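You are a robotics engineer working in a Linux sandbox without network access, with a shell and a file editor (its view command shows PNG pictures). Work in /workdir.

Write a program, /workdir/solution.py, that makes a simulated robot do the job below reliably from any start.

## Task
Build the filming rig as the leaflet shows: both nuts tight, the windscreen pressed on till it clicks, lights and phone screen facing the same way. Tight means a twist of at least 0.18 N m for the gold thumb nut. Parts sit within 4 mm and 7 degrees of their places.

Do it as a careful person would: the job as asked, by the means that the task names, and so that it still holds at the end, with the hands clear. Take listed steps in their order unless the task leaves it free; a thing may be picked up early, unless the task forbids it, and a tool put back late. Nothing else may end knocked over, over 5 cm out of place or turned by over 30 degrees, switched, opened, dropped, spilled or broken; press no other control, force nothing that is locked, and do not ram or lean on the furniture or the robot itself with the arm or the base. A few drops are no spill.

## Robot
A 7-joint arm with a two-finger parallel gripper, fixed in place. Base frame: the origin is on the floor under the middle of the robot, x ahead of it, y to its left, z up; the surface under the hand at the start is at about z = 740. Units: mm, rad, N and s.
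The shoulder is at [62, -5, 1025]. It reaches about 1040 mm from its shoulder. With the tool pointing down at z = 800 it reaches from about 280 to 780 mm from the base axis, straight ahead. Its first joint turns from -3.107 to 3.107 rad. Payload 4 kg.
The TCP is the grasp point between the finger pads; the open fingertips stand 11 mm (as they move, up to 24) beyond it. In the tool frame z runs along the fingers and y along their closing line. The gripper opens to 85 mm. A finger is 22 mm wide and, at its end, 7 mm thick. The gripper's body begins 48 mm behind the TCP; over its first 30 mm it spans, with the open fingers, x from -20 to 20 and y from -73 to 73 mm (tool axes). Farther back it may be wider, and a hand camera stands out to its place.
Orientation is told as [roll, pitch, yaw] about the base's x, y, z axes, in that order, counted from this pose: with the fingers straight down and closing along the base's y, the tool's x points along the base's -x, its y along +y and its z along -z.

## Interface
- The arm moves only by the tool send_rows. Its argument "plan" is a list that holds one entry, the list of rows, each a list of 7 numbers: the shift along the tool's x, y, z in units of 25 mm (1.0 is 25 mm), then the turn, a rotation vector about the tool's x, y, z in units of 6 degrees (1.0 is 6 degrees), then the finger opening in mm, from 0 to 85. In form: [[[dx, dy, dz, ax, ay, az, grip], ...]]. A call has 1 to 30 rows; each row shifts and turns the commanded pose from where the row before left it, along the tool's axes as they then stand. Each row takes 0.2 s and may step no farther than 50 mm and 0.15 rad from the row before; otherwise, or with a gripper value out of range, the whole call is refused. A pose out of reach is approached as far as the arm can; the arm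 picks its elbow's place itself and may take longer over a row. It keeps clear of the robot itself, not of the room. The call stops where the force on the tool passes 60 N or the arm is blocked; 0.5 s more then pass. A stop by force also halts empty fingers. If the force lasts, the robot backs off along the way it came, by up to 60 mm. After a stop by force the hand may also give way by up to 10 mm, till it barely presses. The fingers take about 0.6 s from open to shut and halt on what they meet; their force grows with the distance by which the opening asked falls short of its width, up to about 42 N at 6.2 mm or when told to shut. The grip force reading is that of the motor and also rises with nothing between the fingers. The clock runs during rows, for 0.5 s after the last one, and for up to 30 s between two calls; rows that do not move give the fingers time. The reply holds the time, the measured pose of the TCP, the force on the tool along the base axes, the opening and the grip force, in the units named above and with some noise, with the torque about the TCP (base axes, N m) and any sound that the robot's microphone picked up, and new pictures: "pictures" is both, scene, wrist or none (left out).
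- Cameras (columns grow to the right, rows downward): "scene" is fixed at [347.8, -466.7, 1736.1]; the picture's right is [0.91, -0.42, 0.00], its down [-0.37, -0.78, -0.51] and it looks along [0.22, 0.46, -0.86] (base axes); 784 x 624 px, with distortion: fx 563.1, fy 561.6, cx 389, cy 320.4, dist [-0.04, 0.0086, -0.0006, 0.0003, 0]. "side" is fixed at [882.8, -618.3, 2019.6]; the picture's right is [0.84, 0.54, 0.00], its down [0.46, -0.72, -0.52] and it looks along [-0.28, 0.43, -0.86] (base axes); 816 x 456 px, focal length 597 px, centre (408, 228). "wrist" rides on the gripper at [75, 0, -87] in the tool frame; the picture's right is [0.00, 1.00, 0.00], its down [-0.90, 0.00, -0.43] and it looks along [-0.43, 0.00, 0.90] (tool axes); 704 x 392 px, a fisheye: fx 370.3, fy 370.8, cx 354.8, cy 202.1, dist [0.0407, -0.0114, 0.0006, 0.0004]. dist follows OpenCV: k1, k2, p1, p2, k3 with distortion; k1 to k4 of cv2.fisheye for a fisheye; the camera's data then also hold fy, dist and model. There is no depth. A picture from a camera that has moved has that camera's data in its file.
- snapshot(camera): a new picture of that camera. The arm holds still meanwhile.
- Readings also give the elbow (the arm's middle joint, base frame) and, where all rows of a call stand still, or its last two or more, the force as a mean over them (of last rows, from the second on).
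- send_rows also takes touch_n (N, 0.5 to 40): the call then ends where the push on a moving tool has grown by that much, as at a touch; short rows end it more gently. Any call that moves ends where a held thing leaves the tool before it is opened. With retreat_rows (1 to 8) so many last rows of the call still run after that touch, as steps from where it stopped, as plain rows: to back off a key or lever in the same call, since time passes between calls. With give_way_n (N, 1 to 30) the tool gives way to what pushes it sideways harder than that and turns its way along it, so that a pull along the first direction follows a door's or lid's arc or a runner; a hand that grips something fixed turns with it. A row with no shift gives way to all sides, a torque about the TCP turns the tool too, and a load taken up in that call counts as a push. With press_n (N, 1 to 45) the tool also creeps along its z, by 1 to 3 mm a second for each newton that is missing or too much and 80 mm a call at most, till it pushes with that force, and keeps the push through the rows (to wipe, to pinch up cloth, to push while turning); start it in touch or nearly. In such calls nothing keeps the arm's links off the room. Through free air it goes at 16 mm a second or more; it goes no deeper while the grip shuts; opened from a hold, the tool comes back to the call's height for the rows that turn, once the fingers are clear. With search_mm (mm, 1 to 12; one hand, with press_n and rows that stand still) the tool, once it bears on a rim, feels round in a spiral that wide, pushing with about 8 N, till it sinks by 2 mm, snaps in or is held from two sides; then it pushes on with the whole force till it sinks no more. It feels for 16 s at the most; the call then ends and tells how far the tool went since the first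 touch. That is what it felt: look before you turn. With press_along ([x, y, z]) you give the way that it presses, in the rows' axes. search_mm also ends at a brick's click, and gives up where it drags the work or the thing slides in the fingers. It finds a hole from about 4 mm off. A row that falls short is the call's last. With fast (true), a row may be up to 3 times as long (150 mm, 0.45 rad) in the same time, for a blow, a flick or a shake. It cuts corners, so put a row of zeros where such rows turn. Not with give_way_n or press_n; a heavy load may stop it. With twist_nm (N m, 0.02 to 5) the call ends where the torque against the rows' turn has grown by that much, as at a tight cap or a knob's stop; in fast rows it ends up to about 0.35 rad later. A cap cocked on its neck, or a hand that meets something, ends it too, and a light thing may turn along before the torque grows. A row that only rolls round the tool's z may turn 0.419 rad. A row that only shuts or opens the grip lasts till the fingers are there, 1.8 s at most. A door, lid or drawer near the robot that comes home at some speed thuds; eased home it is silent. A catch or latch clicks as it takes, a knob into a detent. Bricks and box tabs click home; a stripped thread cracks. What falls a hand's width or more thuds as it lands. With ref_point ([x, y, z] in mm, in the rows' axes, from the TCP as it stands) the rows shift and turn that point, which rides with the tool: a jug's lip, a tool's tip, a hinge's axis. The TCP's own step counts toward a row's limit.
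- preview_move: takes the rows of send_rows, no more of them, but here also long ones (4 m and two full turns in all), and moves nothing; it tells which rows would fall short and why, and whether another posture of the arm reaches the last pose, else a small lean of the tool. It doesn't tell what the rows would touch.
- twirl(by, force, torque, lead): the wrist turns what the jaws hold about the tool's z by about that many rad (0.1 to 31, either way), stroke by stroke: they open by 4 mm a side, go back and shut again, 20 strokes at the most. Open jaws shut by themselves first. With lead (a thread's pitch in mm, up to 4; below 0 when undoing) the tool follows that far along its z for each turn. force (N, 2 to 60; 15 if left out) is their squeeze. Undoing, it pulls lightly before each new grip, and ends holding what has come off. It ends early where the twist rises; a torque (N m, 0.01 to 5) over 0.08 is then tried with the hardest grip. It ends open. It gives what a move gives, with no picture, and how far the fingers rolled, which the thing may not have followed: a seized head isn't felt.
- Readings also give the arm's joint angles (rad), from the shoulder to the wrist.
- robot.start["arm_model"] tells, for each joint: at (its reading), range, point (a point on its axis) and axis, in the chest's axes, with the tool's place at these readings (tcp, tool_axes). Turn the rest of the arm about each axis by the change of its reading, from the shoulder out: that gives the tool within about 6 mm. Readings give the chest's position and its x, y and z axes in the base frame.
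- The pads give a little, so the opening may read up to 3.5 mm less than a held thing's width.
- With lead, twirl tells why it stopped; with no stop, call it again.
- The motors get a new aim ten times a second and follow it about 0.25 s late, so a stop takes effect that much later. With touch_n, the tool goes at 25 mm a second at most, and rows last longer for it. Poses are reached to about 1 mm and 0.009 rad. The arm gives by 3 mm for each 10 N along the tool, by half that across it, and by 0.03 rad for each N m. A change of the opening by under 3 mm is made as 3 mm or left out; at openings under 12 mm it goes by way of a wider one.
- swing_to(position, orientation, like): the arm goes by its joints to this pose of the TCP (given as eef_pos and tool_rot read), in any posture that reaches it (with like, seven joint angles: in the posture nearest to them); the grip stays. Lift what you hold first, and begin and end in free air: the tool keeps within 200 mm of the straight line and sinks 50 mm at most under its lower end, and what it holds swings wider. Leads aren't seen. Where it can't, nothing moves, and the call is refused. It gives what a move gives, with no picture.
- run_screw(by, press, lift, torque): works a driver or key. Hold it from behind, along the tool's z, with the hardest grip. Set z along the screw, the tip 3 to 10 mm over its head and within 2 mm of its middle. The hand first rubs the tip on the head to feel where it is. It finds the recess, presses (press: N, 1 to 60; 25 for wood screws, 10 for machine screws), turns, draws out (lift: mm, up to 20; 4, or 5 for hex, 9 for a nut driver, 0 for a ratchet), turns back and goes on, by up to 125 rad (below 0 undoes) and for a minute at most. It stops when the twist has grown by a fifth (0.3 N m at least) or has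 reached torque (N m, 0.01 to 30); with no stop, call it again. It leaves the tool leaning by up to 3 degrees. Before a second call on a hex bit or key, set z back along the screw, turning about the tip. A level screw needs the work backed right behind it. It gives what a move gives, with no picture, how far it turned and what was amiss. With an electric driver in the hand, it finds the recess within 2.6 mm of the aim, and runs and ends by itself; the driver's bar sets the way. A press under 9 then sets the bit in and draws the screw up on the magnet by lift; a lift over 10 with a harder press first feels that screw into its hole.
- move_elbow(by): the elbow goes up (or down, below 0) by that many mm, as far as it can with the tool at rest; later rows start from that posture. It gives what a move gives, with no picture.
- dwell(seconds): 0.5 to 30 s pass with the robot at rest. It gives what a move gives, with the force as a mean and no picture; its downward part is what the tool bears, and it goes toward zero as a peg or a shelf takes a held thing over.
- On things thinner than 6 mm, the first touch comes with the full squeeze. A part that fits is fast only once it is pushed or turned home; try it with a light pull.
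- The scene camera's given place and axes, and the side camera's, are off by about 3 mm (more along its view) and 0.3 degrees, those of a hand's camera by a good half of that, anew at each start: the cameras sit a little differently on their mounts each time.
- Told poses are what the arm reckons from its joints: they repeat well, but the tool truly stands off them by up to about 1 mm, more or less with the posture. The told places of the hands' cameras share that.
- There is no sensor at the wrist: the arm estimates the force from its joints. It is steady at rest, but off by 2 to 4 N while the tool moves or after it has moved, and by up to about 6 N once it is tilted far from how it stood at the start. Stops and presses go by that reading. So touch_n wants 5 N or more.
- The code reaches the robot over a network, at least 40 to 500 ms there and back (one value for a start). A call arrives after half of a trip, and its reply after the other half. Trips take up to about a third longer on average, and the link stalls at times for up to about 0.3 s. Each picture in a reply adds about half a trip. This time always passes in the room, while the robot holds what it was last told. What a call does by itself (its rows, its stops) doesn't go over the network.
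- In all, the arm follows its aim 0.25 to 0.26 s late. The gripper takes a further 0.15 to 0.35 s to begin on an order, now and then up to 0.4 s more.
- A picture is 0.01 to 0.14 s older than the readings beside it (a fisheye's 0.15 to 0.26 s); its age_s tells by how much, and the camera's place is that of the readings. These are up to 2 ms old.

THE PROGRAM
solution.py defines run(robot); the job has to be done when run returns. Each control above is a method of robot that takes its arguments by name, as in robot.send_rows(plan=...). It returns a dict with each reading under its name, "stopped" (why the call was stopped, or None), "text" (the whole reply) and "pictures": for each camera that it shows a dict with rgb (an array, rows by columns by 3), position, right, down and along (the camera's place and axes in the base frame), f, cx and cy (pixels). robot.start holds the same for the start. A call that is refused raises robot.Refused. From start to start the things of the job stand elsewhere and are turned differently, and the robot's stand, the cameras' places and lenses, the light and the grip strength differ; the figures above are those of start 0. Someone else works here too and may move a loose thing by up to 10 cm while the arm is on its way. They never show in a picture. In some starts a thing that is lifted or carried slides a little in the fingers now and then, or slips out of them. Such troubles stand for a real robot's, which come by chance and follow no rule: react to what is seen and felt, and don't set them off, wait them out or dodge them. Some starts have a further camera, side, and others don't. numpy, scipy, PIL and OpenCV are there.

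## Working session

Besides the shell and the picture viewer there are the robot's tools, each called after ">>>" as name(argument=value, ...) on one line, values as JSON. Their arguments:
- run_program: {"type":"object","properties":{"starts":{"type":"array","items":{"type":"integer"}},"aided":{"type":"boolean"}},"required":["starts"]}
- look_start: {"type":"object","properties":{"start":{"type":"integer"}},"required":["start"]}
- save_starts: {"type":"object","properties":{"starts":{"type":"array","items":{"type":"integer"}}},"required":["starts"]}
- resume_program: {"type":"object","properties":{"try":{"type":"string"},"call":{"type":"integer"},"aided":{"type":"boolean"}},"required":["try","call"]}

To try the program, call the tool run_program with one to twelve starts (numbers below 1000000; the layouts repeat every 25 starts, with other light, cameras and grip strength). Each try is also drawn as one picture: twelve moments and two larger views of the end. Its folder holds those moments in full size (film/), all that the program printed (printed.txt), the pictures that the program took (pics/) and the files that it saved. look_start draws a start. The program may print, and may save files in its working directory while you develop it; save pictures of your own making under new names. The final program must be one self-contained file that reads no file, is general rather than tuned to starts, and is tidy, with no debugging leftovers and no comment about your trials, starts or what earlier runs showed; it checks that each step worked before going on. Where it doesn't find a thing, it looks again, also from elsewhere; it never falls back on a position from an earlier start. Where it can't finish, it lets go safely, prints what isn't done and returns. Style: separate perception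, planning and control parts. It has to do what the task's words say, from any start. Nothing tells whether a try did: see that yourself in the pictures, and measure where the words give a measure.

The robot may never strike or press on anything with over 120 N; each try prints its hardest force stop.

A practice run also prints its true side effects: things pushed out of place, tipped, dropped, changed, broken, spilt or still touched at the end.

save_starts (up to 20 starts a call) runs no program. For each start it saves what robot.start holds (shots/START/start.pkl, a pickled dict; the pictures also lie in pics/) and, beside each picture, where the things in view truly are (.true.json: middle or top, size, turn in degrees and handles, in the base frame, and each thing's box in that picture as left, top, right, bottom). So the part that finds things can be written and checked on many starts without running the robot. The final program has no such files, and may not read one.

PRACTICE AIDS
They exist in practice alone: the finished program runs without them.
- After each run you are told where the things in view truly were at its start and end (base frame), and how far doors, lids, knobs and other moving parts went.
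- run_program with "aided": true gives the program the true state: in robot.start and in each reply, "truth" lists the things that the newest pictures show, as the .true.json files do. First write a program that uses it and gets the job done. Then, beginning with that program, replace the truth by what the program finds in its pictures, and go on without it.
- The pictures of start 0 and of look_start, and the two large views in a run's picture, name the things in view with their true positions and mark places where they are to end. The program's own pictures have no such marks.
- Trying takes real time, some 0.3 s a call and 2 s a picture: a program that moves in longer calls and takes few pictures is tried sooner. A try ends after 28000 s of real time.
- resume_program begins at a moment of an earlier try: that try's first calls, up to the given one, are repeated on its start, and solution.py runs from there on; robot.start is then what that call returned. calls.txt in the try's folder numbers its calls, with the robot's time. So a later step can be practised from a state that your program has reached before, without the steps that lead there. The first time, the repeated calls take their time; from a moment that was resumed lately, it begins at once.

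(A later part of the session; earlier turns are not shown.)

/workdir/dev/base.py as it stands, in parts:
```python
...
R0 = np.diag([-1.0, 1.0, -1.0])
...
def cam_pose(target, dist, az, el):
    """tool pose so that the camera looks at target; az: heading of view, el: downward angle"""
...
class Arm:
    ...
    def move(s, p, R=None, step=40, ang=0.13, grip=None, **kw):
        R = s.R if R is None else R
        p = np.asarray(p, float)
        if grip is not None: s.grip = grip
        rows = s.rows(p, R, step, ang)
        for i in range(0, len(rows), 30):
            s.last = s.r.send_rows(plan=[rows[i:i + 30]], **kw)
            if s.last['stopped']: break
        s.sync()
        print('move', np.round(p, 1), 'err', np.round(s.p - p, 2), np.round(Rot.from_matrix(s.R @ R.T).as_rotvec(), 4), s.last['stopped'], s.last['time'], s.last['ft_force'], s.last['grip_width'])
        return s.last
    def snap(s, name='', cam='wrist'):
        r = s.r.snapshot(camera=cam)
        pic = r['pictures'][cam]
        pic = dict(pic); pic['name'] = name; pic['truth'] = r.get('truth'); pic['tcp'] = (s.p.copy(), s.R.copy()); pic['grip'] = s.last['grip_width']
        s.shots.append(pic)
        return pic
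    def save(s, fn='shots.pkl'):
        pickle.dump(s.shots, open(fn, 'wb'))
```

>>> run_program(starts=[5], aided=true)

```text
start 5: the program ran to its end; ended at 32 s after 21 calls; force stops 0; side effects: none; picture: runs/003_start5/film.png
truly, at the start (base frame, mm): filming rig base middle [391.0, 215.0, 786.0], turned -161.0 degrees; white battery pack middle [683.0, 405.0, 752.0], turned -75.0 degrees; pink rig bar middle [658.0, 102.0, 748.0], turned -94.0 degrees; stand ring light middle [597.0, -415.0, 827.0], turned 180.0 degrees; blue phone cradle middle [340.0, -39.0, 773.0], turned 70.0 degrees; grey fill light middle [442.0, -429.0, 751.0], turned 134.0 degrees; red microphone mount middle [665.0, -252.0, 760.0], turned -8.0 degrees; black pop shield middle [597.0, -145.0, 806.0], turned 180.0 degrees; purple phone middle [574.0, 393.0, 814.0], turned -8.0 degrees; yellow light filter middle [564.0, 324.0, 780.0], turned -8.0 degrees; silver pencil microphone middle [558.0, 278.0, 797.0], turned -8.0 degrees; gold thumb nut middle [458.0, 63.0, 747.0], turned 67.0 degrees; gold thumb nut middle [463.0, -20.0, 747.0], turned -6.0 degrees; orange windscreen middle [413.0, 353.0, 760.0], turned -30.0 degrees; peg block middle [597.0, -280.0, 751.0], turned -90.0 degrees; filming rig leaflet middle [851.0, 58.0, 873.0], turned -79.0 degrees
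truly, at the end (base frame, mm): filming rig base middle [391.0, 215.0, 786.0], turned -161.0 degrees; white battery pack middle [683.0, 405.0, 752.0], turned -75.0 degrees; pink rig bar middle [658.0, 102.0, 748.0], turned -94.0 degrees; stand ring light middle [597.0, -415.0, 827.0], turned 180.0 degrees; blue phone cradle middle [340.0, -39.0, 773.0], turned 70.0 degrees; grey fill light middle [442.0, -429.0, 751.0], turned 134.0 degrees; red microphone mount middle [665.0, -252.0, 760.0], turned -8.0 degrees; black pop shield middle [597.0, -145.0, 806.0], turned 180.0 degrees; purple phone middle [574.0, 393.0, 814.0], turned -8.0 degrees; yellow light filter middle [564.0, 324.0, 780.0], turned -8.0 degrees; silver pencil microphone middle [558.0, 278.0, 797.0], turned -8.0 degrees; gold thumb nut middle [458.0, 63.0, 747.0], turned 67.0 degrees; gold thumb nut middle [463.0, -20.0, 747.0], turned -6.0 degrees; orange windscreen middle [413.0, 353.0, 760.0], turned -30.0 degrees; filming rig leaflet middle [851.0, 58.0, 873.0], turned -79.0 degrees; peg block middle [597.0, -280.0, 751.0], turned -90.0 degrees
ot_top_z': [746.0, 814.0]}
{'name': 'silver pencil microphone', 'centre': [558.0, 278.0, 797.0], 'size': [22.0, 22.0, 102.0], 'yaw': -8.0, 'tilt': 0, 'foot_top_z': [746.0, 848.0]}
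{'name': 'gold thumb nut', 'centre': [458.0, 63.0, 747.0], 'size': [28.0, 28.0, 15.0], 'yaw': 67.0, 'tilt': 0, 'foot_top_z': [740.0, 755.0]}
{'name': 'gold thumb nut', 'centre': [463.0, -20.0, 747.0], 'size': [28.0, 28.0, 15.0], 'yaw': -6.0, 'tilt': 0, 'foot_top_z': [740.0, 755.0]}
{'name': 'orange windscreen', 'centre': [413.0, 353.0, 760.0], 'size': [40.0, 40.0, 40.0], 'yaw': -30.0, 'tilt': 0, 'foot_top_z': [740.0, 780.0]}
{'name': 'peg block', 'centre': [597.0, -280.0, 751.0], 'size': [310.0, 60.0, 22.0], 'yaw': -90.0, 'tilt': 0, 'foot_top_z': [740.0, 762.0]}
{'name': 'filming rig leaflet', 'centre': [851.0, 58.0, 873.0], 'size': [420.0, 193.0, 265.0], 'yaw': -79.0, 'tilt': 0, 'foot_top_z': [740.0, 1005.0]}
move [ 506.7 -114.  1087.1] err [0.3 0.5 0.2] [-0.002 -0.002 -0.   ] None 1.1 [1.8, 2.0, -0.9] 85.1
move [ 630.2   15.1 1087.4] err [-0.01 -0.58 -0.12] [-0.0025  0.0034  0.0011] None 2.9 [1.1, 1.6, 0.3] 85.1
time: 2.9
eef_pos: [630.2, 14.5, 1087.3]
tool_rot: [-0.002, -0.461, 0.194]
ft_force: [1.1, 1.6, 0.3]
ft_torque: [-0.23, 0.22, -0.08]
grip_width: 85.1
grip_force: 0.0
joint angles: [0.463, 0.344, 0.703, 1.48, -0.452, 0.99, -2.613]
elbow: [193.8, 58.9, 1418.9]
joints allow a turn about the tool's z of: [0.873, -6.283]
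chest position: [0.1, -0.0, 1024.9]
chest axes: [[1.0, 0.0, 0.0], [0.0, 1.0, 0.0], [0.0, 0.0, 1.0]]
move [ 855.6  196.4 1039.7] err [-8.68 -6.42  2.96] [ 0.005  -0.0023 -0.0027] None 7.0 [1.6, 0.1, 0.2] 85.1
move [ 881.3   63.9 1039.7] err [-12.94  42.1   -0.24] [ 0.0031 -0.0068  0.0009] None 10.0 [2.8, 3.1, -0.5] 85.1
move [ 907.1  -68.6 1039.7] err [-32.29 139.42  -0.64] [ 0.0064 -0.0143  0.0058] None 14.7 [2.2, 2.7, -1.1] 85.1
move [800.7 185.7 963. ] err [ 0.42 -1.24 -0.75] [-0.0042 -0.0021 -0.0022] None 17.9 [-0.4, 1.0, 0.8] 85.1
move [826.4  53.2 963. ] err [-1.23  1.98 -0.25] [-0.0011  0.0057 -0.002 ] None 20.6 [0.0, 1.0, 0.4] 85.1
move [852.2 -79.3 963. ] err [ 0.21 -0.51  0.05] [ 0.0027 -0.0048 -0.0031] None 22.6 [1.0, 1.2, -0.4] 85.1
move [745.8 175.1 886.2] err [-0.38 -0.47 -0.06] [-0.0015 -0.0016  0.0011] None 26.2 [2.1, 0.4, 0.7] 85.1
move [771.5  42.6 886.2] err [-0.33  1.05 -0.56] [-0.0011  0.0057  0.002 ] None 29.0 [2.0, -1.5, -0.1] 85.1
move [797.3 -90.  886.2] err [-0.49  0.07  0.44] [-0.0017 -0.0006  0.0031] None 31.7 [1.6, 2.3, 0.9] 85.1
```

```bash
cd /workdir; ls -R runs/003_start5; head -c 1500 runs/003_start5/printed.txt; cat runs/003_start5/calls.txt | head -5; cat > dev/mont.py <<'E'
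import sys,pickle,numpy as np,cv2
def mont(ims,cols,fn='/workdir/tmp/m.png',scale=1):
    ims=[cv2.resize(i,None,fx=scale,fy=scale,interpolation=cv2.INTER_CUBIC if scale>1 else cv2.INTER_AREA) for i in ims]
    h=max(i.shape[0] for i in ims);w=max(i.shape[1] for i in ims)
    rows=(len(ims)+cols-1)//cols
    o=np.zeros((rows*h,cols*w,3),np.uint8)
    for k,i in enumerate(ims):
        if i.ndim==2:i=np.dstack([i]*3)
        o[k//cols*h:k//cols*h+i.shape[0],k%cols*w:k%cols*w+i.shape[1]]=i
    cv2.imwrite(fn,o[...,::-1])
if __name__=='__main__':
    S=pickle.load(open(sys.argv[1]+'/shots.pkl','rb'))
    idx=eval(sys.argv[2]);cols=int(sys.argv[3]);sc=float(sys.argv[4]) if len(sys.argv)>4 else 1
    ims=[]
    for i in idx:
        im=np.ascontiguousarray(S[i]['rgb'][::-1,::-1]) if S[i].get('model')=='fisheye' else S[i]['rgb'].copy()
        cv2.putText(im,f"{i} {S[i].get('name','')}",(5,15),0,0.5,(0,160,0),1)
        ims.append(im)
    mont(ims,cols,scale=sc)
E
python3 dev/mont.py runs/003_start5 "[0,1,2,4,5,6]" 2 1.3
```

```text
runs/003_start5:
calls.txt
film
film.png
pics
printed.txt
shots.pkl
solution.py

runs/003_start5/film:
00_0s.png
01_7s.png
02_7s.png
03_15s.png
04_15s.png
05_21s.png
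06_21s.png
07_26s.png
08_26s.png
09_32s.png
10_32s.png
11_32s.png

runs/003_start5/pics:
000_scene.json
000_scene.png
000_side.json
000_side.png
000_wrist.json
000_wrist.png
003_wrist.json
003_wrist.png
006_wrist.json
006_wrist.png
008_wrist.json
008_wrist.png
011_wrist.json
011_wrist.png
013_wrist.json
013_wrist.png
016_wrist.json
016_wrist.png
018_wrist.json
018_wrist.png
021_wrist.json
021_wrist.png
023_wrist.json
023_wrist.png
026_wrist.json
026_wrist.png
dict_keys(['stopped', 'text', 'time', 'eef_pos', 'tool_rot', 'ft_force', 'ft_torque', 'grip_width', 'grip_force', 'joint angles', 'elbow', 'chest position', 'chest axes', 'truth', 'pictures', 'arm_model'])
['Refused', 'start']
{'name': 'filming rig base', 'centre': [391.0, 215.0, 786.0], 'size': [200.0, 110.0, 91.0], 'yaw': -161.0, 'tilt': 0, 'foot_top_z': [740.0, 831.0]}
{'name': 'white battery pack', 'centre': [683.0, 405.0, 752.0], 'size': [90.0, 46.0, 24.0], 'yaw': -75.0, 'tilt': 0, 'foot_top_z': [740.0, 764.0]}
{'name': 'pink rig bar', 'centre': [658.0, 102.0, 748.0], 'size': [390.0, 30.0, 16.0], 'yaw': -94.0, 'tilt': 0, 'foot_top_z': [740.0, 756.0]}
{'name': 'stand ring light', 'centre': [597.0, -415.0, 827.0], 'size': [130.0, 20.0, 161.0], 'yaw': 180.0, 'tilt': 0, 'foot_top_z': [747.0, 908.0]}
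{'name': 'blue phone cradle', 'centre': [340.0, -39.0, 773.0], 'size': [77.0, 20.0, 67.0], 'yaw': 70.0, 'tilt': 0, 'foot_top_z': [740.0, 807.0]}
{'name': 'grey fill light', 'centre': [442.0, -429.0, 751.0], 'size': [62.0, 22.0, 81.0], 'yaw': 134.0, 'tilt': 90, 'foot_top_z': [740.0, 761.0]}
{'name': 'red microphone mount', 'centre': [665.0, -252.0, 760.0], 'size': [32.0, 64.0, 61.0], 'yaw': -8.0, 'tilt': 32, 'foot_top_z': [717.0, 802.0]}
{'name': 'black pop shield', 'centre': [597.0, -145.0, 806.0], 'size': [54.0, 12.0, 117.0], 'yaw': 180.0, 'tilt': 0, 'foot_top_z': [748.0, 865.0]}
{'name': 'purple phone', 'centre': [574.0, 393.0, 814.0], 'size': [68.0, 9.0, 136.0], 'yaw': -8.0, '1 1.1 s send_rows
2 2.9 s send_rows
3 3.1 s snapshot
4 7.0 s send_rows
5 7.2 s snapshot
```

View /workdir/tmp/m.png

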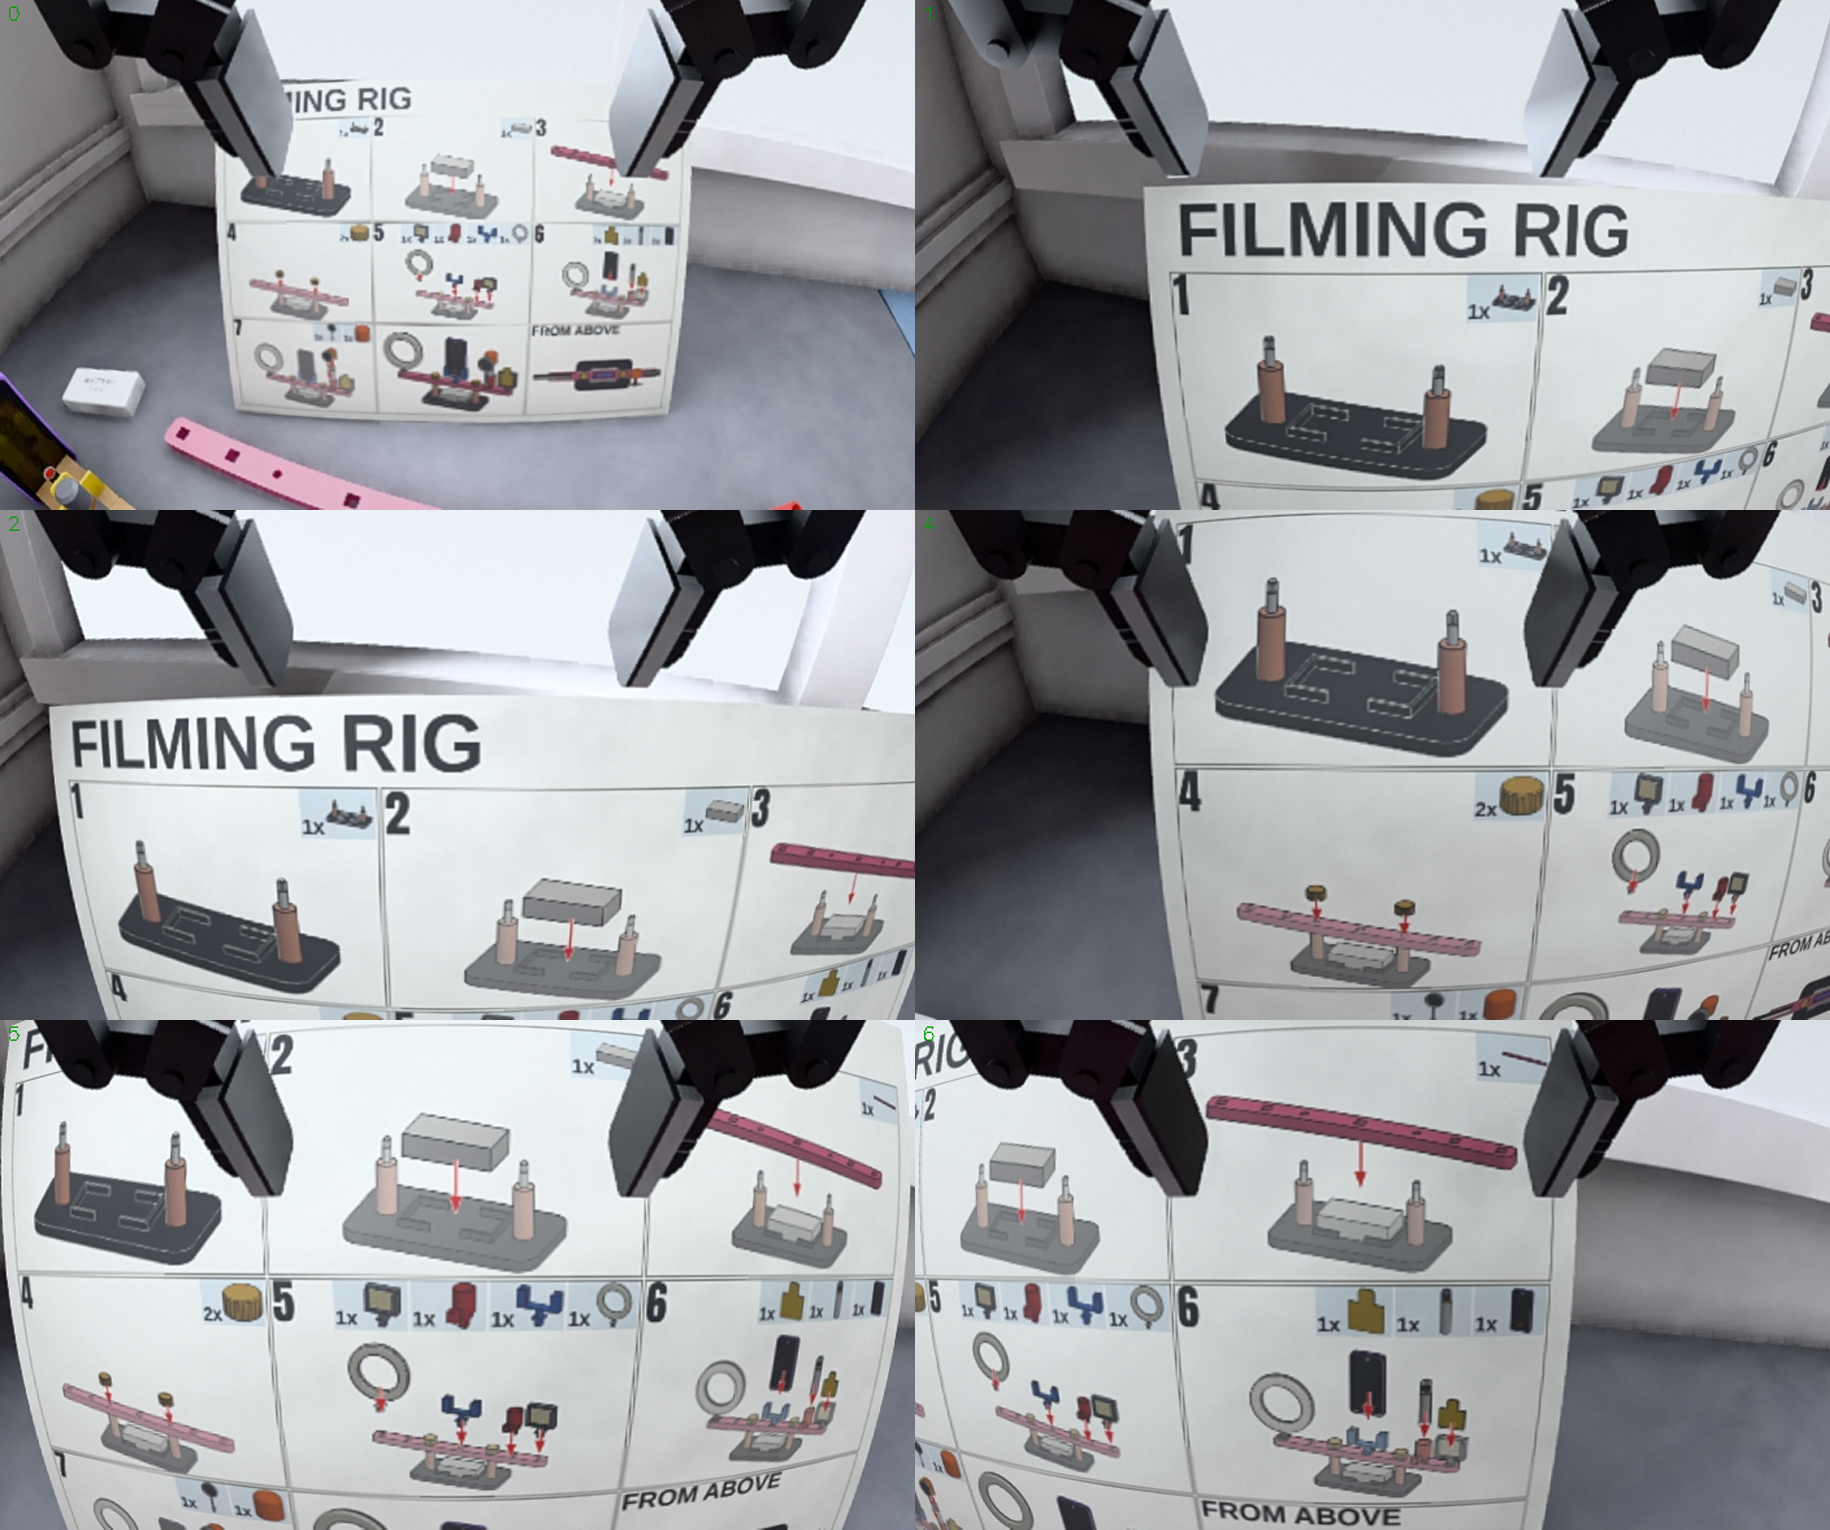

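```bash
cd /workdir && python3 dev/mont.py runs/003_start5 "[7,8,9]" 1 1.9
```

```text
(no output)
```

View /workdir/tmp/m.png

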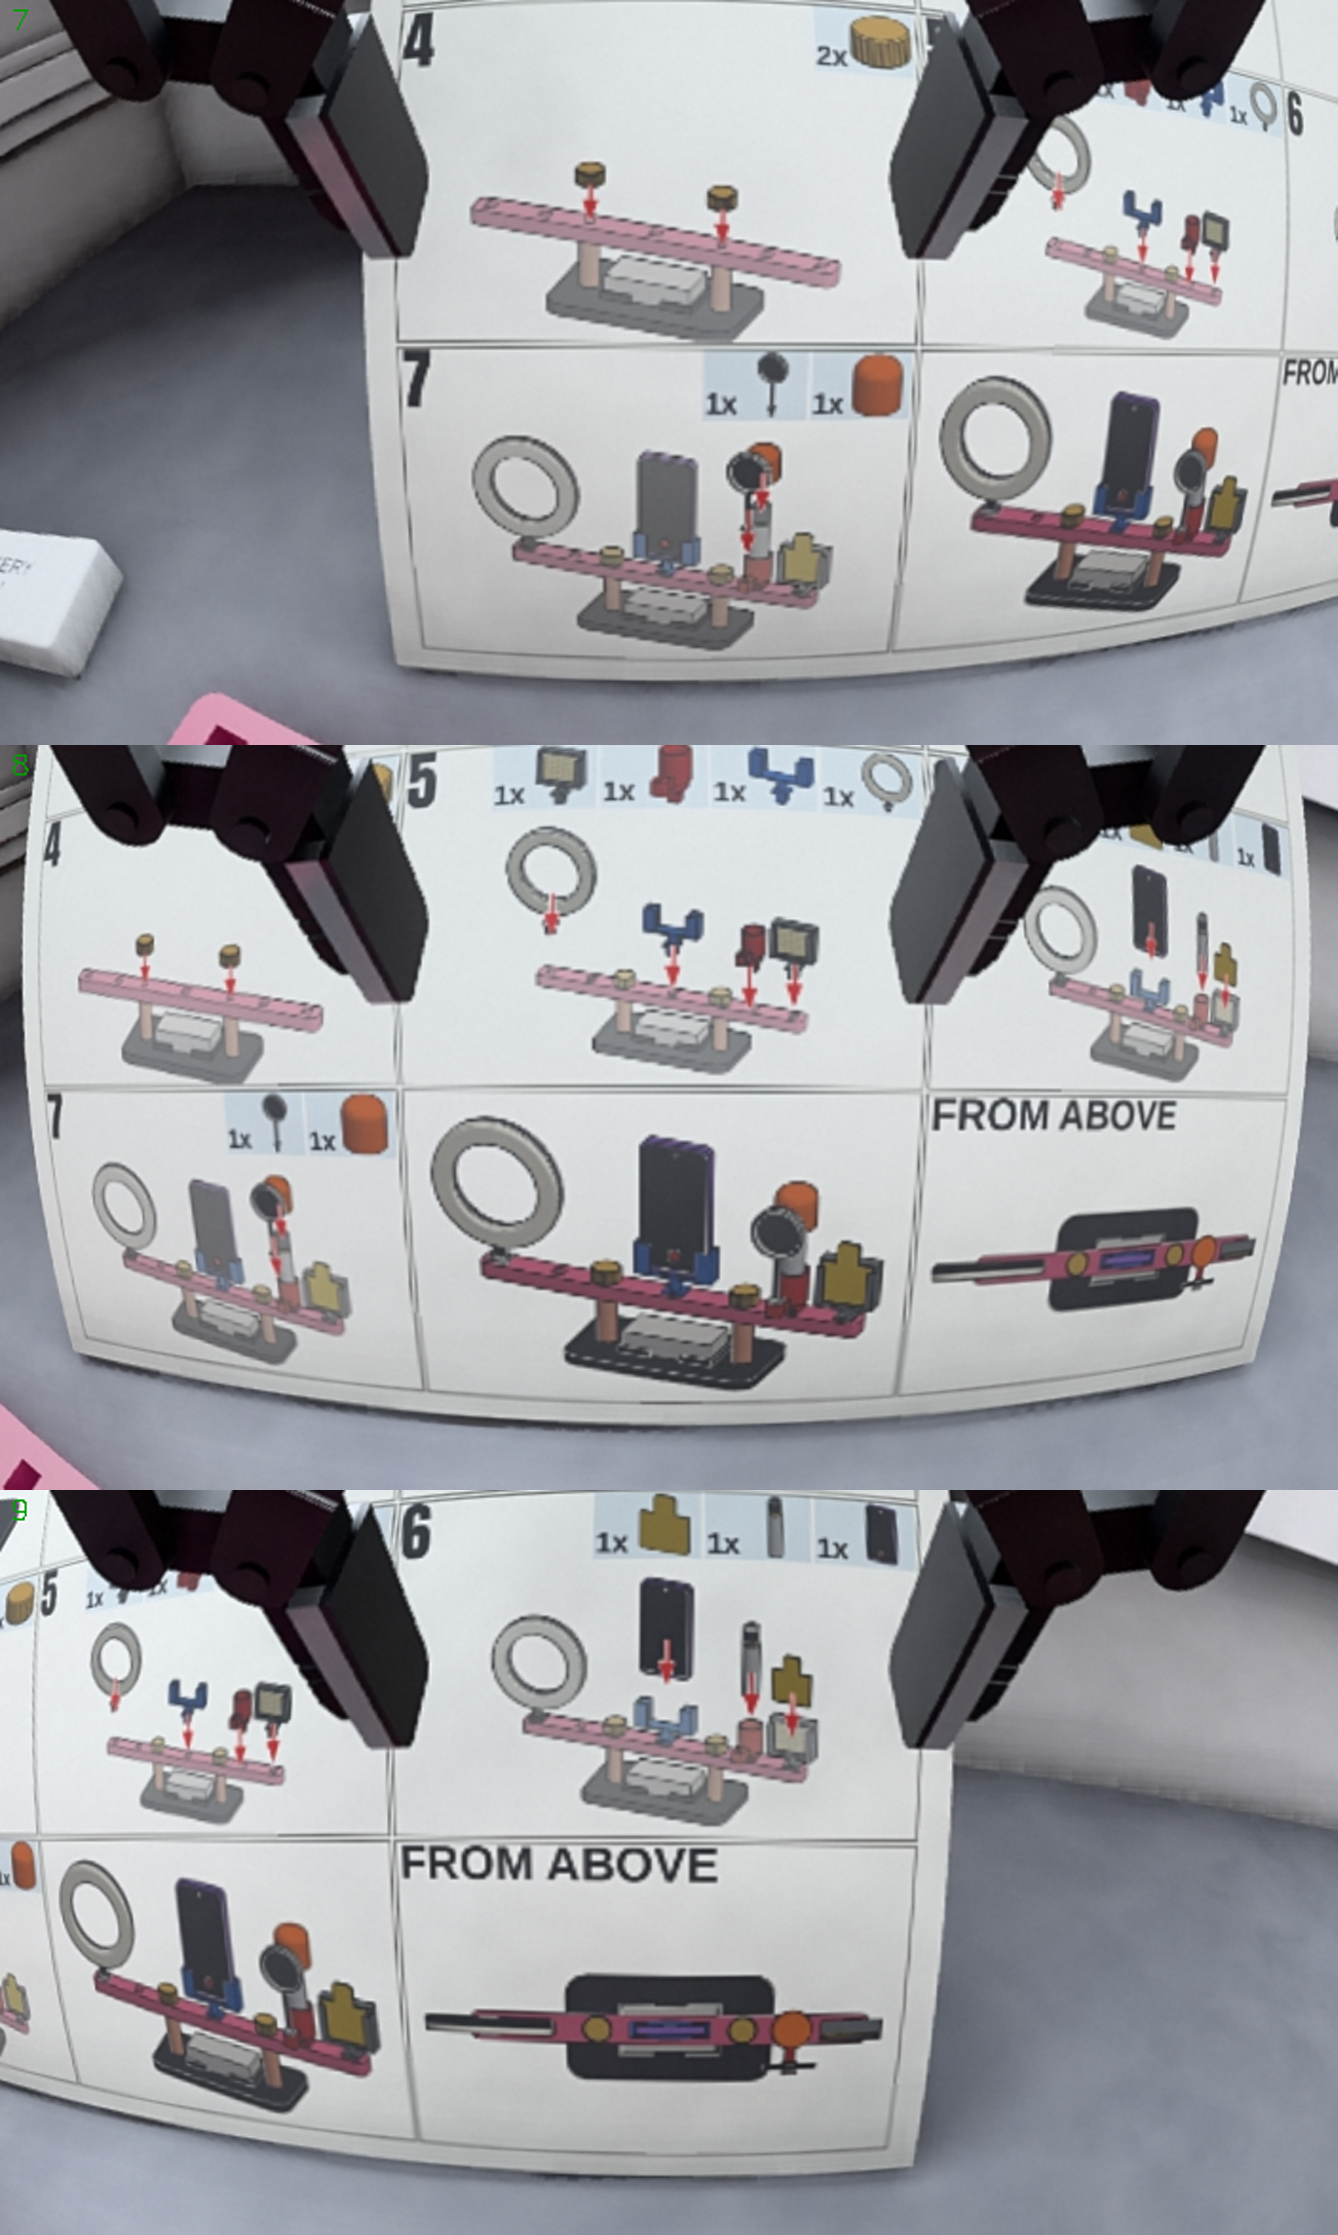

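View /workdir/runs/003_start5/film.png

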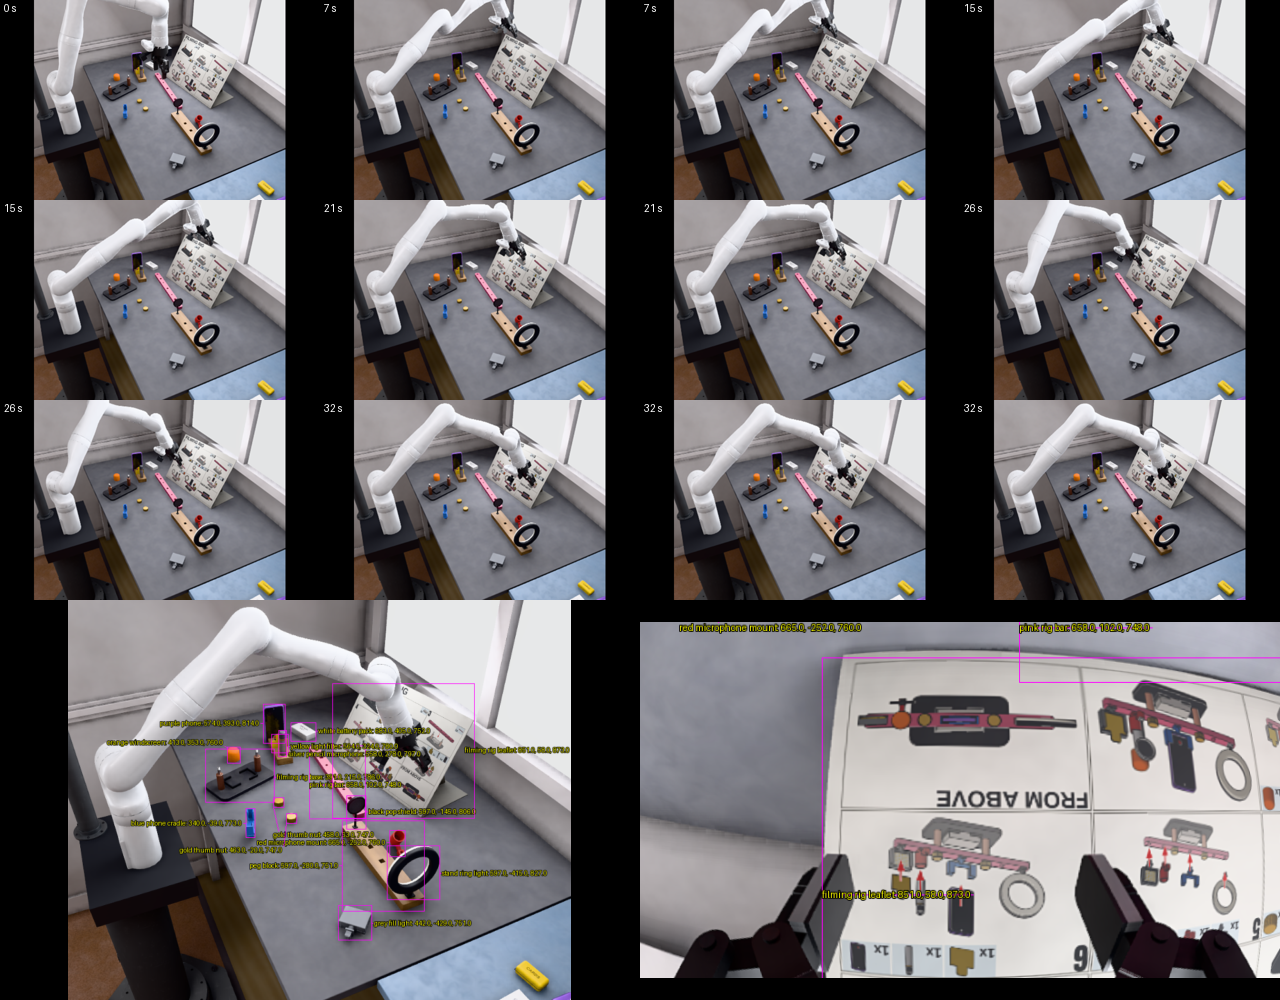

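```bash
cd /workdir; cat > tmp/tab2.py <<'E'
import json,pickle,numpy as np
N=['filming rig base','white battery pack','pink rig bar','stand ring light','blue phone cradle','grey fill light','red microphone mount','black pop shield','purple phone','gold thumb nut','orange windscreen','filming rig leaflet']
A={}
for s in range(25):
    T={}
    for c in ['scene','side','wrist']:
        for t in json.load(open(f'shots/{s}/pics/000_{c}.true.json'))['things']:
            T[(t['name'],tuple(t['centre']))]=t
    A[s]=list(T.values())
pickle.dump(A,open('tmp/truth0.pkl','wb'))
print(set((t['name'],tuple(t['size'])) for s in A for t in A[s]))
for n in N:
    print(n)
    print('  ',' '.join(f"{s}:({t['centre'][0]:.0f},{t['centre'][1]:.0f},{t['centre'][2]-740:.0f}|{t['yaw']:.0f}"+(f"/{t['tilt']}" if t['tilt'] else '')+")" for s in A for t in A[s] if t['name']==n))
E
python3 tmp/tab2.py
```

```text
{('black pop shield', (54.0, 12.0, 117.0)), ('purple phone', (68.0, 9.0, 136.0)), ('grey fill light', (62.0, 22.0, 81.0)), ('peg block', (310.0, 60.0, 22.0)), ('filming rig base', (200.0, 110.0, 91.0)), ('pink rig bar', (390.0, 30.0, 16.0)), ('red microphone mount', (32.0, 64.0, 61.0)), ('gold thumb nut', (28.0, 28.0, 15.0)), ('filming rig leaflet', (420.0, 193.0, 265.0)), ('white battery pack', (90.0, 46.0, 24.0)), ('yellow light filter', (54.0, 3.0, 68.0)), ('silver pencil microphone', (22.0, 22.0, 102.0)), ('stand ring light', (130.0, 20.0, 161.0)), ('orange windscreen', (40.0, 40.0, 40.0)), ('blue phone cradle', (77.0, 20.0, 67.0)), ('slotted block', (162.0, 52.0, 24.0))}
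filming rig base
   0:(517,259,46|-175) 1:(562,214,46|79) 2:(560,144,46|-83) 3:(501,262,46|-177) 4:(612,135,46|-90) 5:(391,215,46|-161) 6:(576,184,46|-147) 7:(477,158,46|-135) 8:(438,49,46|-6) 9:(559,145,46|-93) 10:(452,166,46|-149) 11:(608,138,46|-90) 12:(616,61,46|-83) 13:(485,179,46|75) 14:(447,40,46|12) 15:(562,185,46|-90) 16:(414,-464,46|-137) 17:(526,89,46|63) 18:(357,378,46|56) 19:(427,189,46|116) 20:(442,136,46|162) 21:(570,139,46|179) 22:(509,221,46|59) 23:(498,313,46|-71) 24:(554,40,46|-90)
white battery pack
   0:(485,478,12|11) 1:(346,356,12|6) 2:(407,218,12|-14) 3:(502,403,12|-175) 4:(484,469,12|13) 5:(683,405,12|-75) 6:(742,461,12|56) 7:(370,357,12|100) 8:(562,185,12|163) 9:(672,376,12|-108) 10:(484,335,12|-5) 11:(372,173,12|-128) 12:(830,315,12|15) 13:(361,433,12|145) 14:(348,348,12|-55) 15:(521,647,12|-132) 16:(393,-248,12|100) 17:(684,371,12|-31) 18:(179,449,12|-40) 19:(518,576,12|-76) 20:(573,314,12|-102) 21:(420,292,12|47) 22:(461,397,12|-169) 23:(761,596,12|60) 24:(399,107,12|-23)
pink rig bar
   0:(707,116,8|-87) 1:(704,388,8|88) 2:(701,116,8|-94) 3:(667,197,8|-88) 4:(467,195,8|-104) 5:(658,102,8|-94) 6:(758,155,8|90) 7:(682,370,8|-86) 8:(665,85,8|-90) 9:(426,225,8|-102) 10:(665,135,8|-90) 11:(715,135,8|-90) 12:(737,110,8|88) 13:(660,106,8|92) 14:(665,35,8|-90) 15:(701,259,8|90) 16:(486,-533,8|-136) 17:(668,90,8|-88) 18:(458,558,8|-43) 19:(723,160,8|-92) 20:(667,111,8|-90) 21:(744,108,8|-89) 22:(734,294,8|91) 23:(695,314,8|-94) 24:(688,49,8|-83)
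stand ring light
   0:(597,-315,87|-180) 1:(634,-232,87|169) 2:(597,-315,87|180) 3:(590,-211,87|180) 4:(626,-345,87|176) 5:(597,-415,87|180) 6:(662,-348,87|-180) 7:(581,-325,87|177) 8:(558,-391,87|174) 9:(599,-306,87|178) 10:(597,-315,87|180) 11:(621,-347,87|-175) 12:(654,-364,87|-179) 13:(594,-333,87|-172) 14:(602,-365,87|-179) 15:(599,-304,87|-179) 16:(130,-777,87|134) 17:(597,-365,87|180) 18:(716,200,87|-135) 19:(640,-209,87|-174) 20:(597,-315,87|180) 21:(632,-340,87|-177) 22:(736,-227,87|-168) 23:(653,-217,87|-172) 24:(597,-415,87|180)
blue phone cradle
   0:(460,-249,33|67) 1:(412,28,33|23) 2:(515,-98,33|137) 3:(358,-21,33|93) 4:(487,-205,33|-109) 5:(340,-39,33|70) 6:(572,-283,33|29) 7:(812,-234,33|-156) 8:(743,-226,33|114) 9:(370,-143,33|37) 10:(711,-66,33|-85) 11:(452,-33,33|-112) 12:(759,-284,33|120) 13:(346,-124,33|80) 14:(480,-144,33|-77) 15:(464,-67,33|-109) 16:(369,-801,33|-54) 17:(437,-189,33|19) 18:(658,327,33|-55) 19:(356,-58,33|120) 20:(462,-234,33|168) 21:(720,-433,33|-141) 22:(539,71,33|-6) 23:(451,-209,33|178) 24:(437,-20,33|-98)
grey fill light
   0:(493,-2,11|-13/90) 1:(396,-76,11|-84/90) 2:(433,-22,11|-158/90) 3:(466,-254,31|64/90) 4:(727,-140,11|30/90) 5:(442,-429,11|134/90) 6:(598,9,11|2/90) 7:(700,-66,11|-101/90) 8:(603,-11,11|176/90) 9:(710,-84,11|80/90) 10:(641,-395,11|-53/90) 11:(486,-242,11|-113/90) 12:(455,-28,11|157/90) 13:(421,-5,11|105/90) 14:(367,-143,11|-114/90) 15:(769,-208,11|-137/90) 16:(206,-409,11|19/90) 17:(721,-381,11|-96/90) 18:(736,144,11|128/90) 19:(632,157,11|69/90) 20:(439,-332,11|-70/90) 21:(781,-234,10|36/91) 22:(638,-325,11|46/90) 23:(667,-37,40|-46/17) 24:(479,-397,11|-70/90)
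red microphone mount
   0:(675,-370,20|-107/32) 1:(570,-196,20|84/32) 2:(714,-150,20|-19/32) 3:(685,-76,20|163/32) 4:(776,46,20|143/32) 5:(665,-252,20|-8/32) 6:(736,-147,20|15/32) 7:(374,-94,20|-148/32) 8:(657,-186,20|9/32) 9:(667,46,20|-3/32) 10:(756,-208,20|-67/32) 11:(539,-8,20|-109/32) 12:(436,-147,20|57/32) 13:(745,-217,20|55/32) 14:(530,-314,20|94/32) 15:(512,27,20|84/32) 16:(37,-650,20|-114/32) 17:(333,40,20|-153/32) 18:(470,160,20|-15/32) 19:(478,-36,20|-61/32) 20:(407,-132,20|-70/32) 21:(440,7,20|123/32) 22:(567,-51,20|-123/32) 23:(369,-125,20|-72/32) 24:(506,-276,20|108/32)
black pop shield
   0:(597,-45,66|-180) 1:(684,33,66|169) 2:(597,-45,66|180) 3:(590,59,66|180) 4:(645,-76,66|176) 5:(597,-145,66|180) 6:(660,-78,66|-180) 7:(596,-56,66|177) 8:(585,-122,66|174) 9:(609,-36,66|178) 10:(597,-45,66|180) 11:(598,-78,66|-175) 12:(650,-94,66|-179) 13:(554,-66,66|-172) 14:(598,-95,66|-179) 15:(593,-34,66|-179) 16:(324,-588,66|134) 17:(597,-95,66|180) 18:(525,390,66|-135) 19:(613,59,66|-174) 20:(597,-45,66|180) 21:(620,-70,66|-177) 22:(680,37,66|-168) 23:(615,51,66|-172) 24:(597,-145,66|180)
purple phone
   0:(602,494,74|17) 1:(617,526,74|-16) 2:(584,441,74|-4) 3:(627,590,74|-31) 4:(591,457,74|25) 5:(574,393,74|-8) 6:(545,480,74|27) 7:(559,487,74|1) 8:(538,504,74|6) 9:(550,563,74|11) 10:(587,521,74|-6) 11:(649,476,74|-20) 12:(532,328,74|-32) 13:(594,552,74|-3) 14:(714,407,74|-34) 15:(531,497,74|10) 16:(680,-164,74|-34) 17:(564,391,74|10) 18:(122,826,74|37) 19:(614,522,74|6) 20:(565,549,74|6) 21:(627,460,74|-1) 22:(603,510,74|12) 23:(530,597,74|-25) 24:(594,367,74|-13)
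gold thumb nut
   0:(660,-162,7|88) 0:(708,-176,7|-169) 1:(470,-238,7|151) 1:(447,92,7|158) 2:(438,-128,7|117) 2:(429,98,7|-155) 3:(568,165,7|135) 3:(474,-79,7|69) 4:(472,-45,7|150) 4:(707,112,7|33) 5:(458,63,7|67) 5:(463,-20,7|-6) 6:(553,-8,7|112) 6:(441,-3,7|3) 7:(838,-121,7|-66) 7:(430,-2,7|-22) 8:(578,280,7|96) 8:(455,-217,7|-174) 9:(720,62,7|-77) 9:(454,-49,7|33) 10:(407,-39,7|26) 10:(524,-1,7|-160) 11:(488,187,7|-90) 11:(799,-38,7|-88) 12:(543,-138,7|15) 12:(450,77,7|147) 13:(506,17,7|-43) 13:(705,-131,7|-104) 14:(535,-147,7|173) 14:(728,-78,7|126) 15:(626,325,7|142) 15:(395,133,7|137) 16:(146,-497,7|125) 16:(194,-537,7|15) 17:(415,-265,7|-172) 17:(743,-33,7|-175) 18:(447,248,7|-165) 18:(528,277,7|-126) 19:(767,-134,7|99) 19:(560,272,7|119) 20:(756,-65,7|-151) 20:(524,-15,7|33) 21:(697,-159,7|-173) 21:(483,-100,7|167) 22:(467,-217,7|3) 22:(504,-98,7|-128) 23:(578,116,7|-33) 23:(536,-138,7|162) 24:(683,-223,7|90) 24:(531,-115,7|7)
orange windscreen
   0:(654,560,20|-175) 1:(475,367,20|-14) 2:(576,503,20|-78) 3:(495,729,20|140) 4:(830,364,20|74) 5:(413,353,20|-30) 6:(648,579,20|-54) 7:(589,308,20|94) 8:(333,233,20|158) 9:(451,529,20|80) 10:(560,599,20|-140) 11:(537,623,20|-114) 12:(691,549,20|-156) 13:(576,347,20|2) 14:(483,262,20|146) 15:(371,357,20|-148) 16:(659,6,20|-13) 17:(464,331,20|88) 18:(84,622,20|-90) 19:(418,377,20|135) 20:(659,415,20|75) 21:(718,423,20|-134) 22:(779,620,20|-13) 23:(404,671,20|-163) 24:(720,318,20|-114)
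filming rig leaflet
   5:(851,58,133|-79) 10:(858,186,133|-94)
```

```bash
cd /workdir && cat > dev/e2.py <<'E'
def run(robot):
    a = Arm(robot)
    T = {}
    for t in robot.start['truth']: T.setdefault(t['name'], t)
    def view(name, c, d, az, el):
        p, R = cam_pose(c, d, math.radians(az), math.radians(el))
        a.move(p, R); a.move(p, R); a.snap(name)
    def up():
        a.move([a.p[0], a.p[1], 1000.0])
    def over(c):
        up(); a.move([c[0], c[1], 1000.0], R0)
    for name, d, views in [('blue phone cradle', 175, [(0, 75), (47, 45), (-43, 50), (0, 45)]),
                           ('grey fill light', 160, [(0, 75), (22, 45), (-68, 45), (112, 50)]),
                           ('red microphone mount', 170, [(-19, 80), (-19, 55), (71, 50), (-109, 50)]),
                           ('gold thumb nut', 150, [(0, 75), (0, 45)]),
                           ('filming rig base', 215, [(7, 80), (7, 45), (97, 60), (-83, 60)]),
                           ('white battery pack', 170, [(0, 75), (0, 50)]),
                           ]:
        c = np.array(T[name]['centre'])
        over(c)
        for az, el in views:
            view(name, c, d, az, el)
    up()
    a.save()
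E
cat dev/base.py dev/e2.py > solution.py; sed -i "s/^        print('move'/        if s.last['stopped'] or np.linalg.norm(s.p-p)>2: print('move'/" dev/base.py; cat dev/base.py dev/e2.py > solution.py
```

```text
(no output)
```

>>> run_program(starts=[2], aided=true)

```text
start 2: the program ran to its end; ended at 121 s after 73 calls; force stops 0; side effects: none; picture: runs/004_start2/film.png
truly, at the start (base frame, mm): filming rig base middle [560.0, 144.0, 786.0], turned -83.0 degrees; white battery pack middle [407.0, 218.0, 752.0], turned -14.0 degrees; pink rig bar middle [701.0, 116.0, 748.0], turned -94.0 degrees; stand ring light middle [597.0, -315.0, 827.0], turned 180.0 degrees; blue phone cradle middle [515.0, -98.0, 773.0], turned 137.0 degrees; grey fill light middle [433.0, -22.0, 751.0], turned -158.0 degrees; red microphone mount middle [714.0, -150.0, 760.0], turned -19.0 degrees; black pop shield middle [597.0, -45.0, 806.0], turned 180.0 degrees; purple phone middle [584.0, 441.0, 814.0], turned -4.0 degrees; yellow light filter middle [580.0, 371.0, 780.0], turned -4.0 degrees; silver pencil microphone middle [577.0, 325.0, 797.0], turned -4.0 degrees; gold thumb nut middle [438.0, -128.0, 747.0], turned 117.0 degrees; gold thumb nut middle [429.0, 98.0, 747.0], turned -155.0 degrees; orange windscreen middle [576.0, 503.0, 760.0], turned -78.0 degrees; peg block middle [597.0, -180.0, 751.0], turned -90.0 degrees
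truly, at the end (base frame, mm): filming rig base middle [560.0, 144.0, 786.0], turned -83.0 degrees; white battery pack middle [407.0, 218.0, 752.0], turned -14.0 degrees; pink rig bar middle [701.0, 116.0, 748.0], turned -94.0 degrees; stand ring light middle [597.0, -315.0, 827.0], turned 180.0 degrees; blue phone cradle middle [515.0, -98.0, 773.0], turned 137.0 degrees; grey fill light middle [433.0, -22.0, 751.0], turned -158.0 degrees; red microphone mount middle [714.0, -150.0, 760.0], turned -19.0 degrees; black pop shield middle [597.0, -45.0, 806.0], turned 180.0 degrees; purple phone middle [584.0, 441.0, 814.0], turned -4.0 degrees; yellow light filter middle [580.0, 371.0, 780.0], turned -4.0 degrees; silver pencil microphone middle [577.0, 325.0, 797.0], turned -4.0 degrees; gold thumb nut middle [438.0, -128.0, 747.0], turned 117.0 degrees; gold thumb nut middle [429.0, 98.0, 747.0], turned -155.0 degrees; orange windscreen middle [576.0, 503.0, 760.0], turned -78.0 degrees; slotted block middle [580.0, 380.0, 752.0], turned 86.0 degrees; filming rig leaflet middle [870.0, 255.0, 873.0], turned -89.0 degrees
move [ 732.7 -156.4  823.6] err [-14.06   4.83 128.75] [-0.0372 -0.2004  0.2459] None 52.1 [0.9, 0.2, 0.3] 85.3
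move [ 732.7 -156.4  823.6] err [-14.86   5.43 118.35] [-0.0359 -0.1863  0.2291] None 53.3 [1.1, -0.5, 0.0] 85.3
move [ 718.5 -135.9 1000. ] err [-1.3  0.8 -8.2] [-0.0013 -0.0037  0.001 ] None 73.5 [1.8, 0.5, -0.4] 85.3
move [ 560.  144. 1000.] err [ 0.7 -0.2 -2.6] [-0.005  0.001 -0.002] None 91.9 [1.9, -0.5, -1.3] 85.3
move [556.9 169.5 891.5] err [-0.47 -8.93 -1.23] [-0.0023 -0.0068 -0.5418] None 109.8 [1.2, 0.0, -1.1] 85.3
move [556.9 169.5 891.5] err [-1.27 -8.13 -0.93] [-0.0012 -0.007  -0.5338] None 111.0 [0.6, -0.1, -0.1] 85.3
move [ 555.6  161.4 1000. ] err [ -1.   -0.1 -85.5] [ 0.0025 -0.0044 -0.0068] None 112.7 [-0.1, 0.1, 0.0] 85.3
move [ 407.  218. 1000.] err [144.2 -55.7 -85.2] [-0.0685 -0.0619 -1.9794] None 113.9 [0.6, 0.0, -1.4] 85.3
move [421.1 218.  817.1] err [127.69 -56.1   97.37] [-0.2464 -0.1801 -1.96  ] None 114.9 [1.4, -0.5, 0.2] 85.3
move [421.1 218.  817.1] err [125.89 -56.2   96.47] [-0.2453 -0.1809 -1.9521] None 116.1 [2.1, -1.0, -1.0] 85.3
move [392.3 218.  817. ] err [152.73 -55.4   95.61] [ 0.182   0.1059 -1.947 ] None 117.9 [1.3, -0.7, -0.7] 85.3
move [392.3 218.  817. ] err [150.33 -55.2   94.41] [ 0.1921  0.109  -1.9319] None 119.1 [0.8, -0.3, 0.3] 85.3
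move [ 542.6  162.8 1000. ] err [ -1.8   0.9 -68.6] [-0.0072 -0.0047  0.0005] None 120.8 [1.2, 0.1, -1.5] 85.3
```

```bash
cd /workdir; cat > dev/crop.py <<'E'
import sys,pickle,numpy as np,cv2
sys.path.insert(0,'/workdir/dev')
from mont import mont
S=pickle.load(open(sys.argv[1]+'/shots.pkl','rb'))
idx=eval(sys.argv[2]);cols=int(sys.argv[3]);sc=float(sys.argv[4]);w=int(sys.argv[5]);h=int(sys.argv[6])
ims=[]
for i in idx:
    im=S[i]['rgb'][::-1,::-1]
    im=np.ascontiguousarray(im[max(0,190-h//2):190+h//2,349-w//2:349+w//2])
    im=cv2.resize(im,None,fx=sc,fy=sc,interpolation=cv2.INTER_CUBIC)
    cv2.putText(im,f"{i}",(5,15),0,0.5,(0,255,0),1)
    ims.append(im)
mont(ims,cols)
E
python3 dev/crop.py runs/004_start2 "range(12)" 4 1.8 240 240
```

```text
(no output)
```

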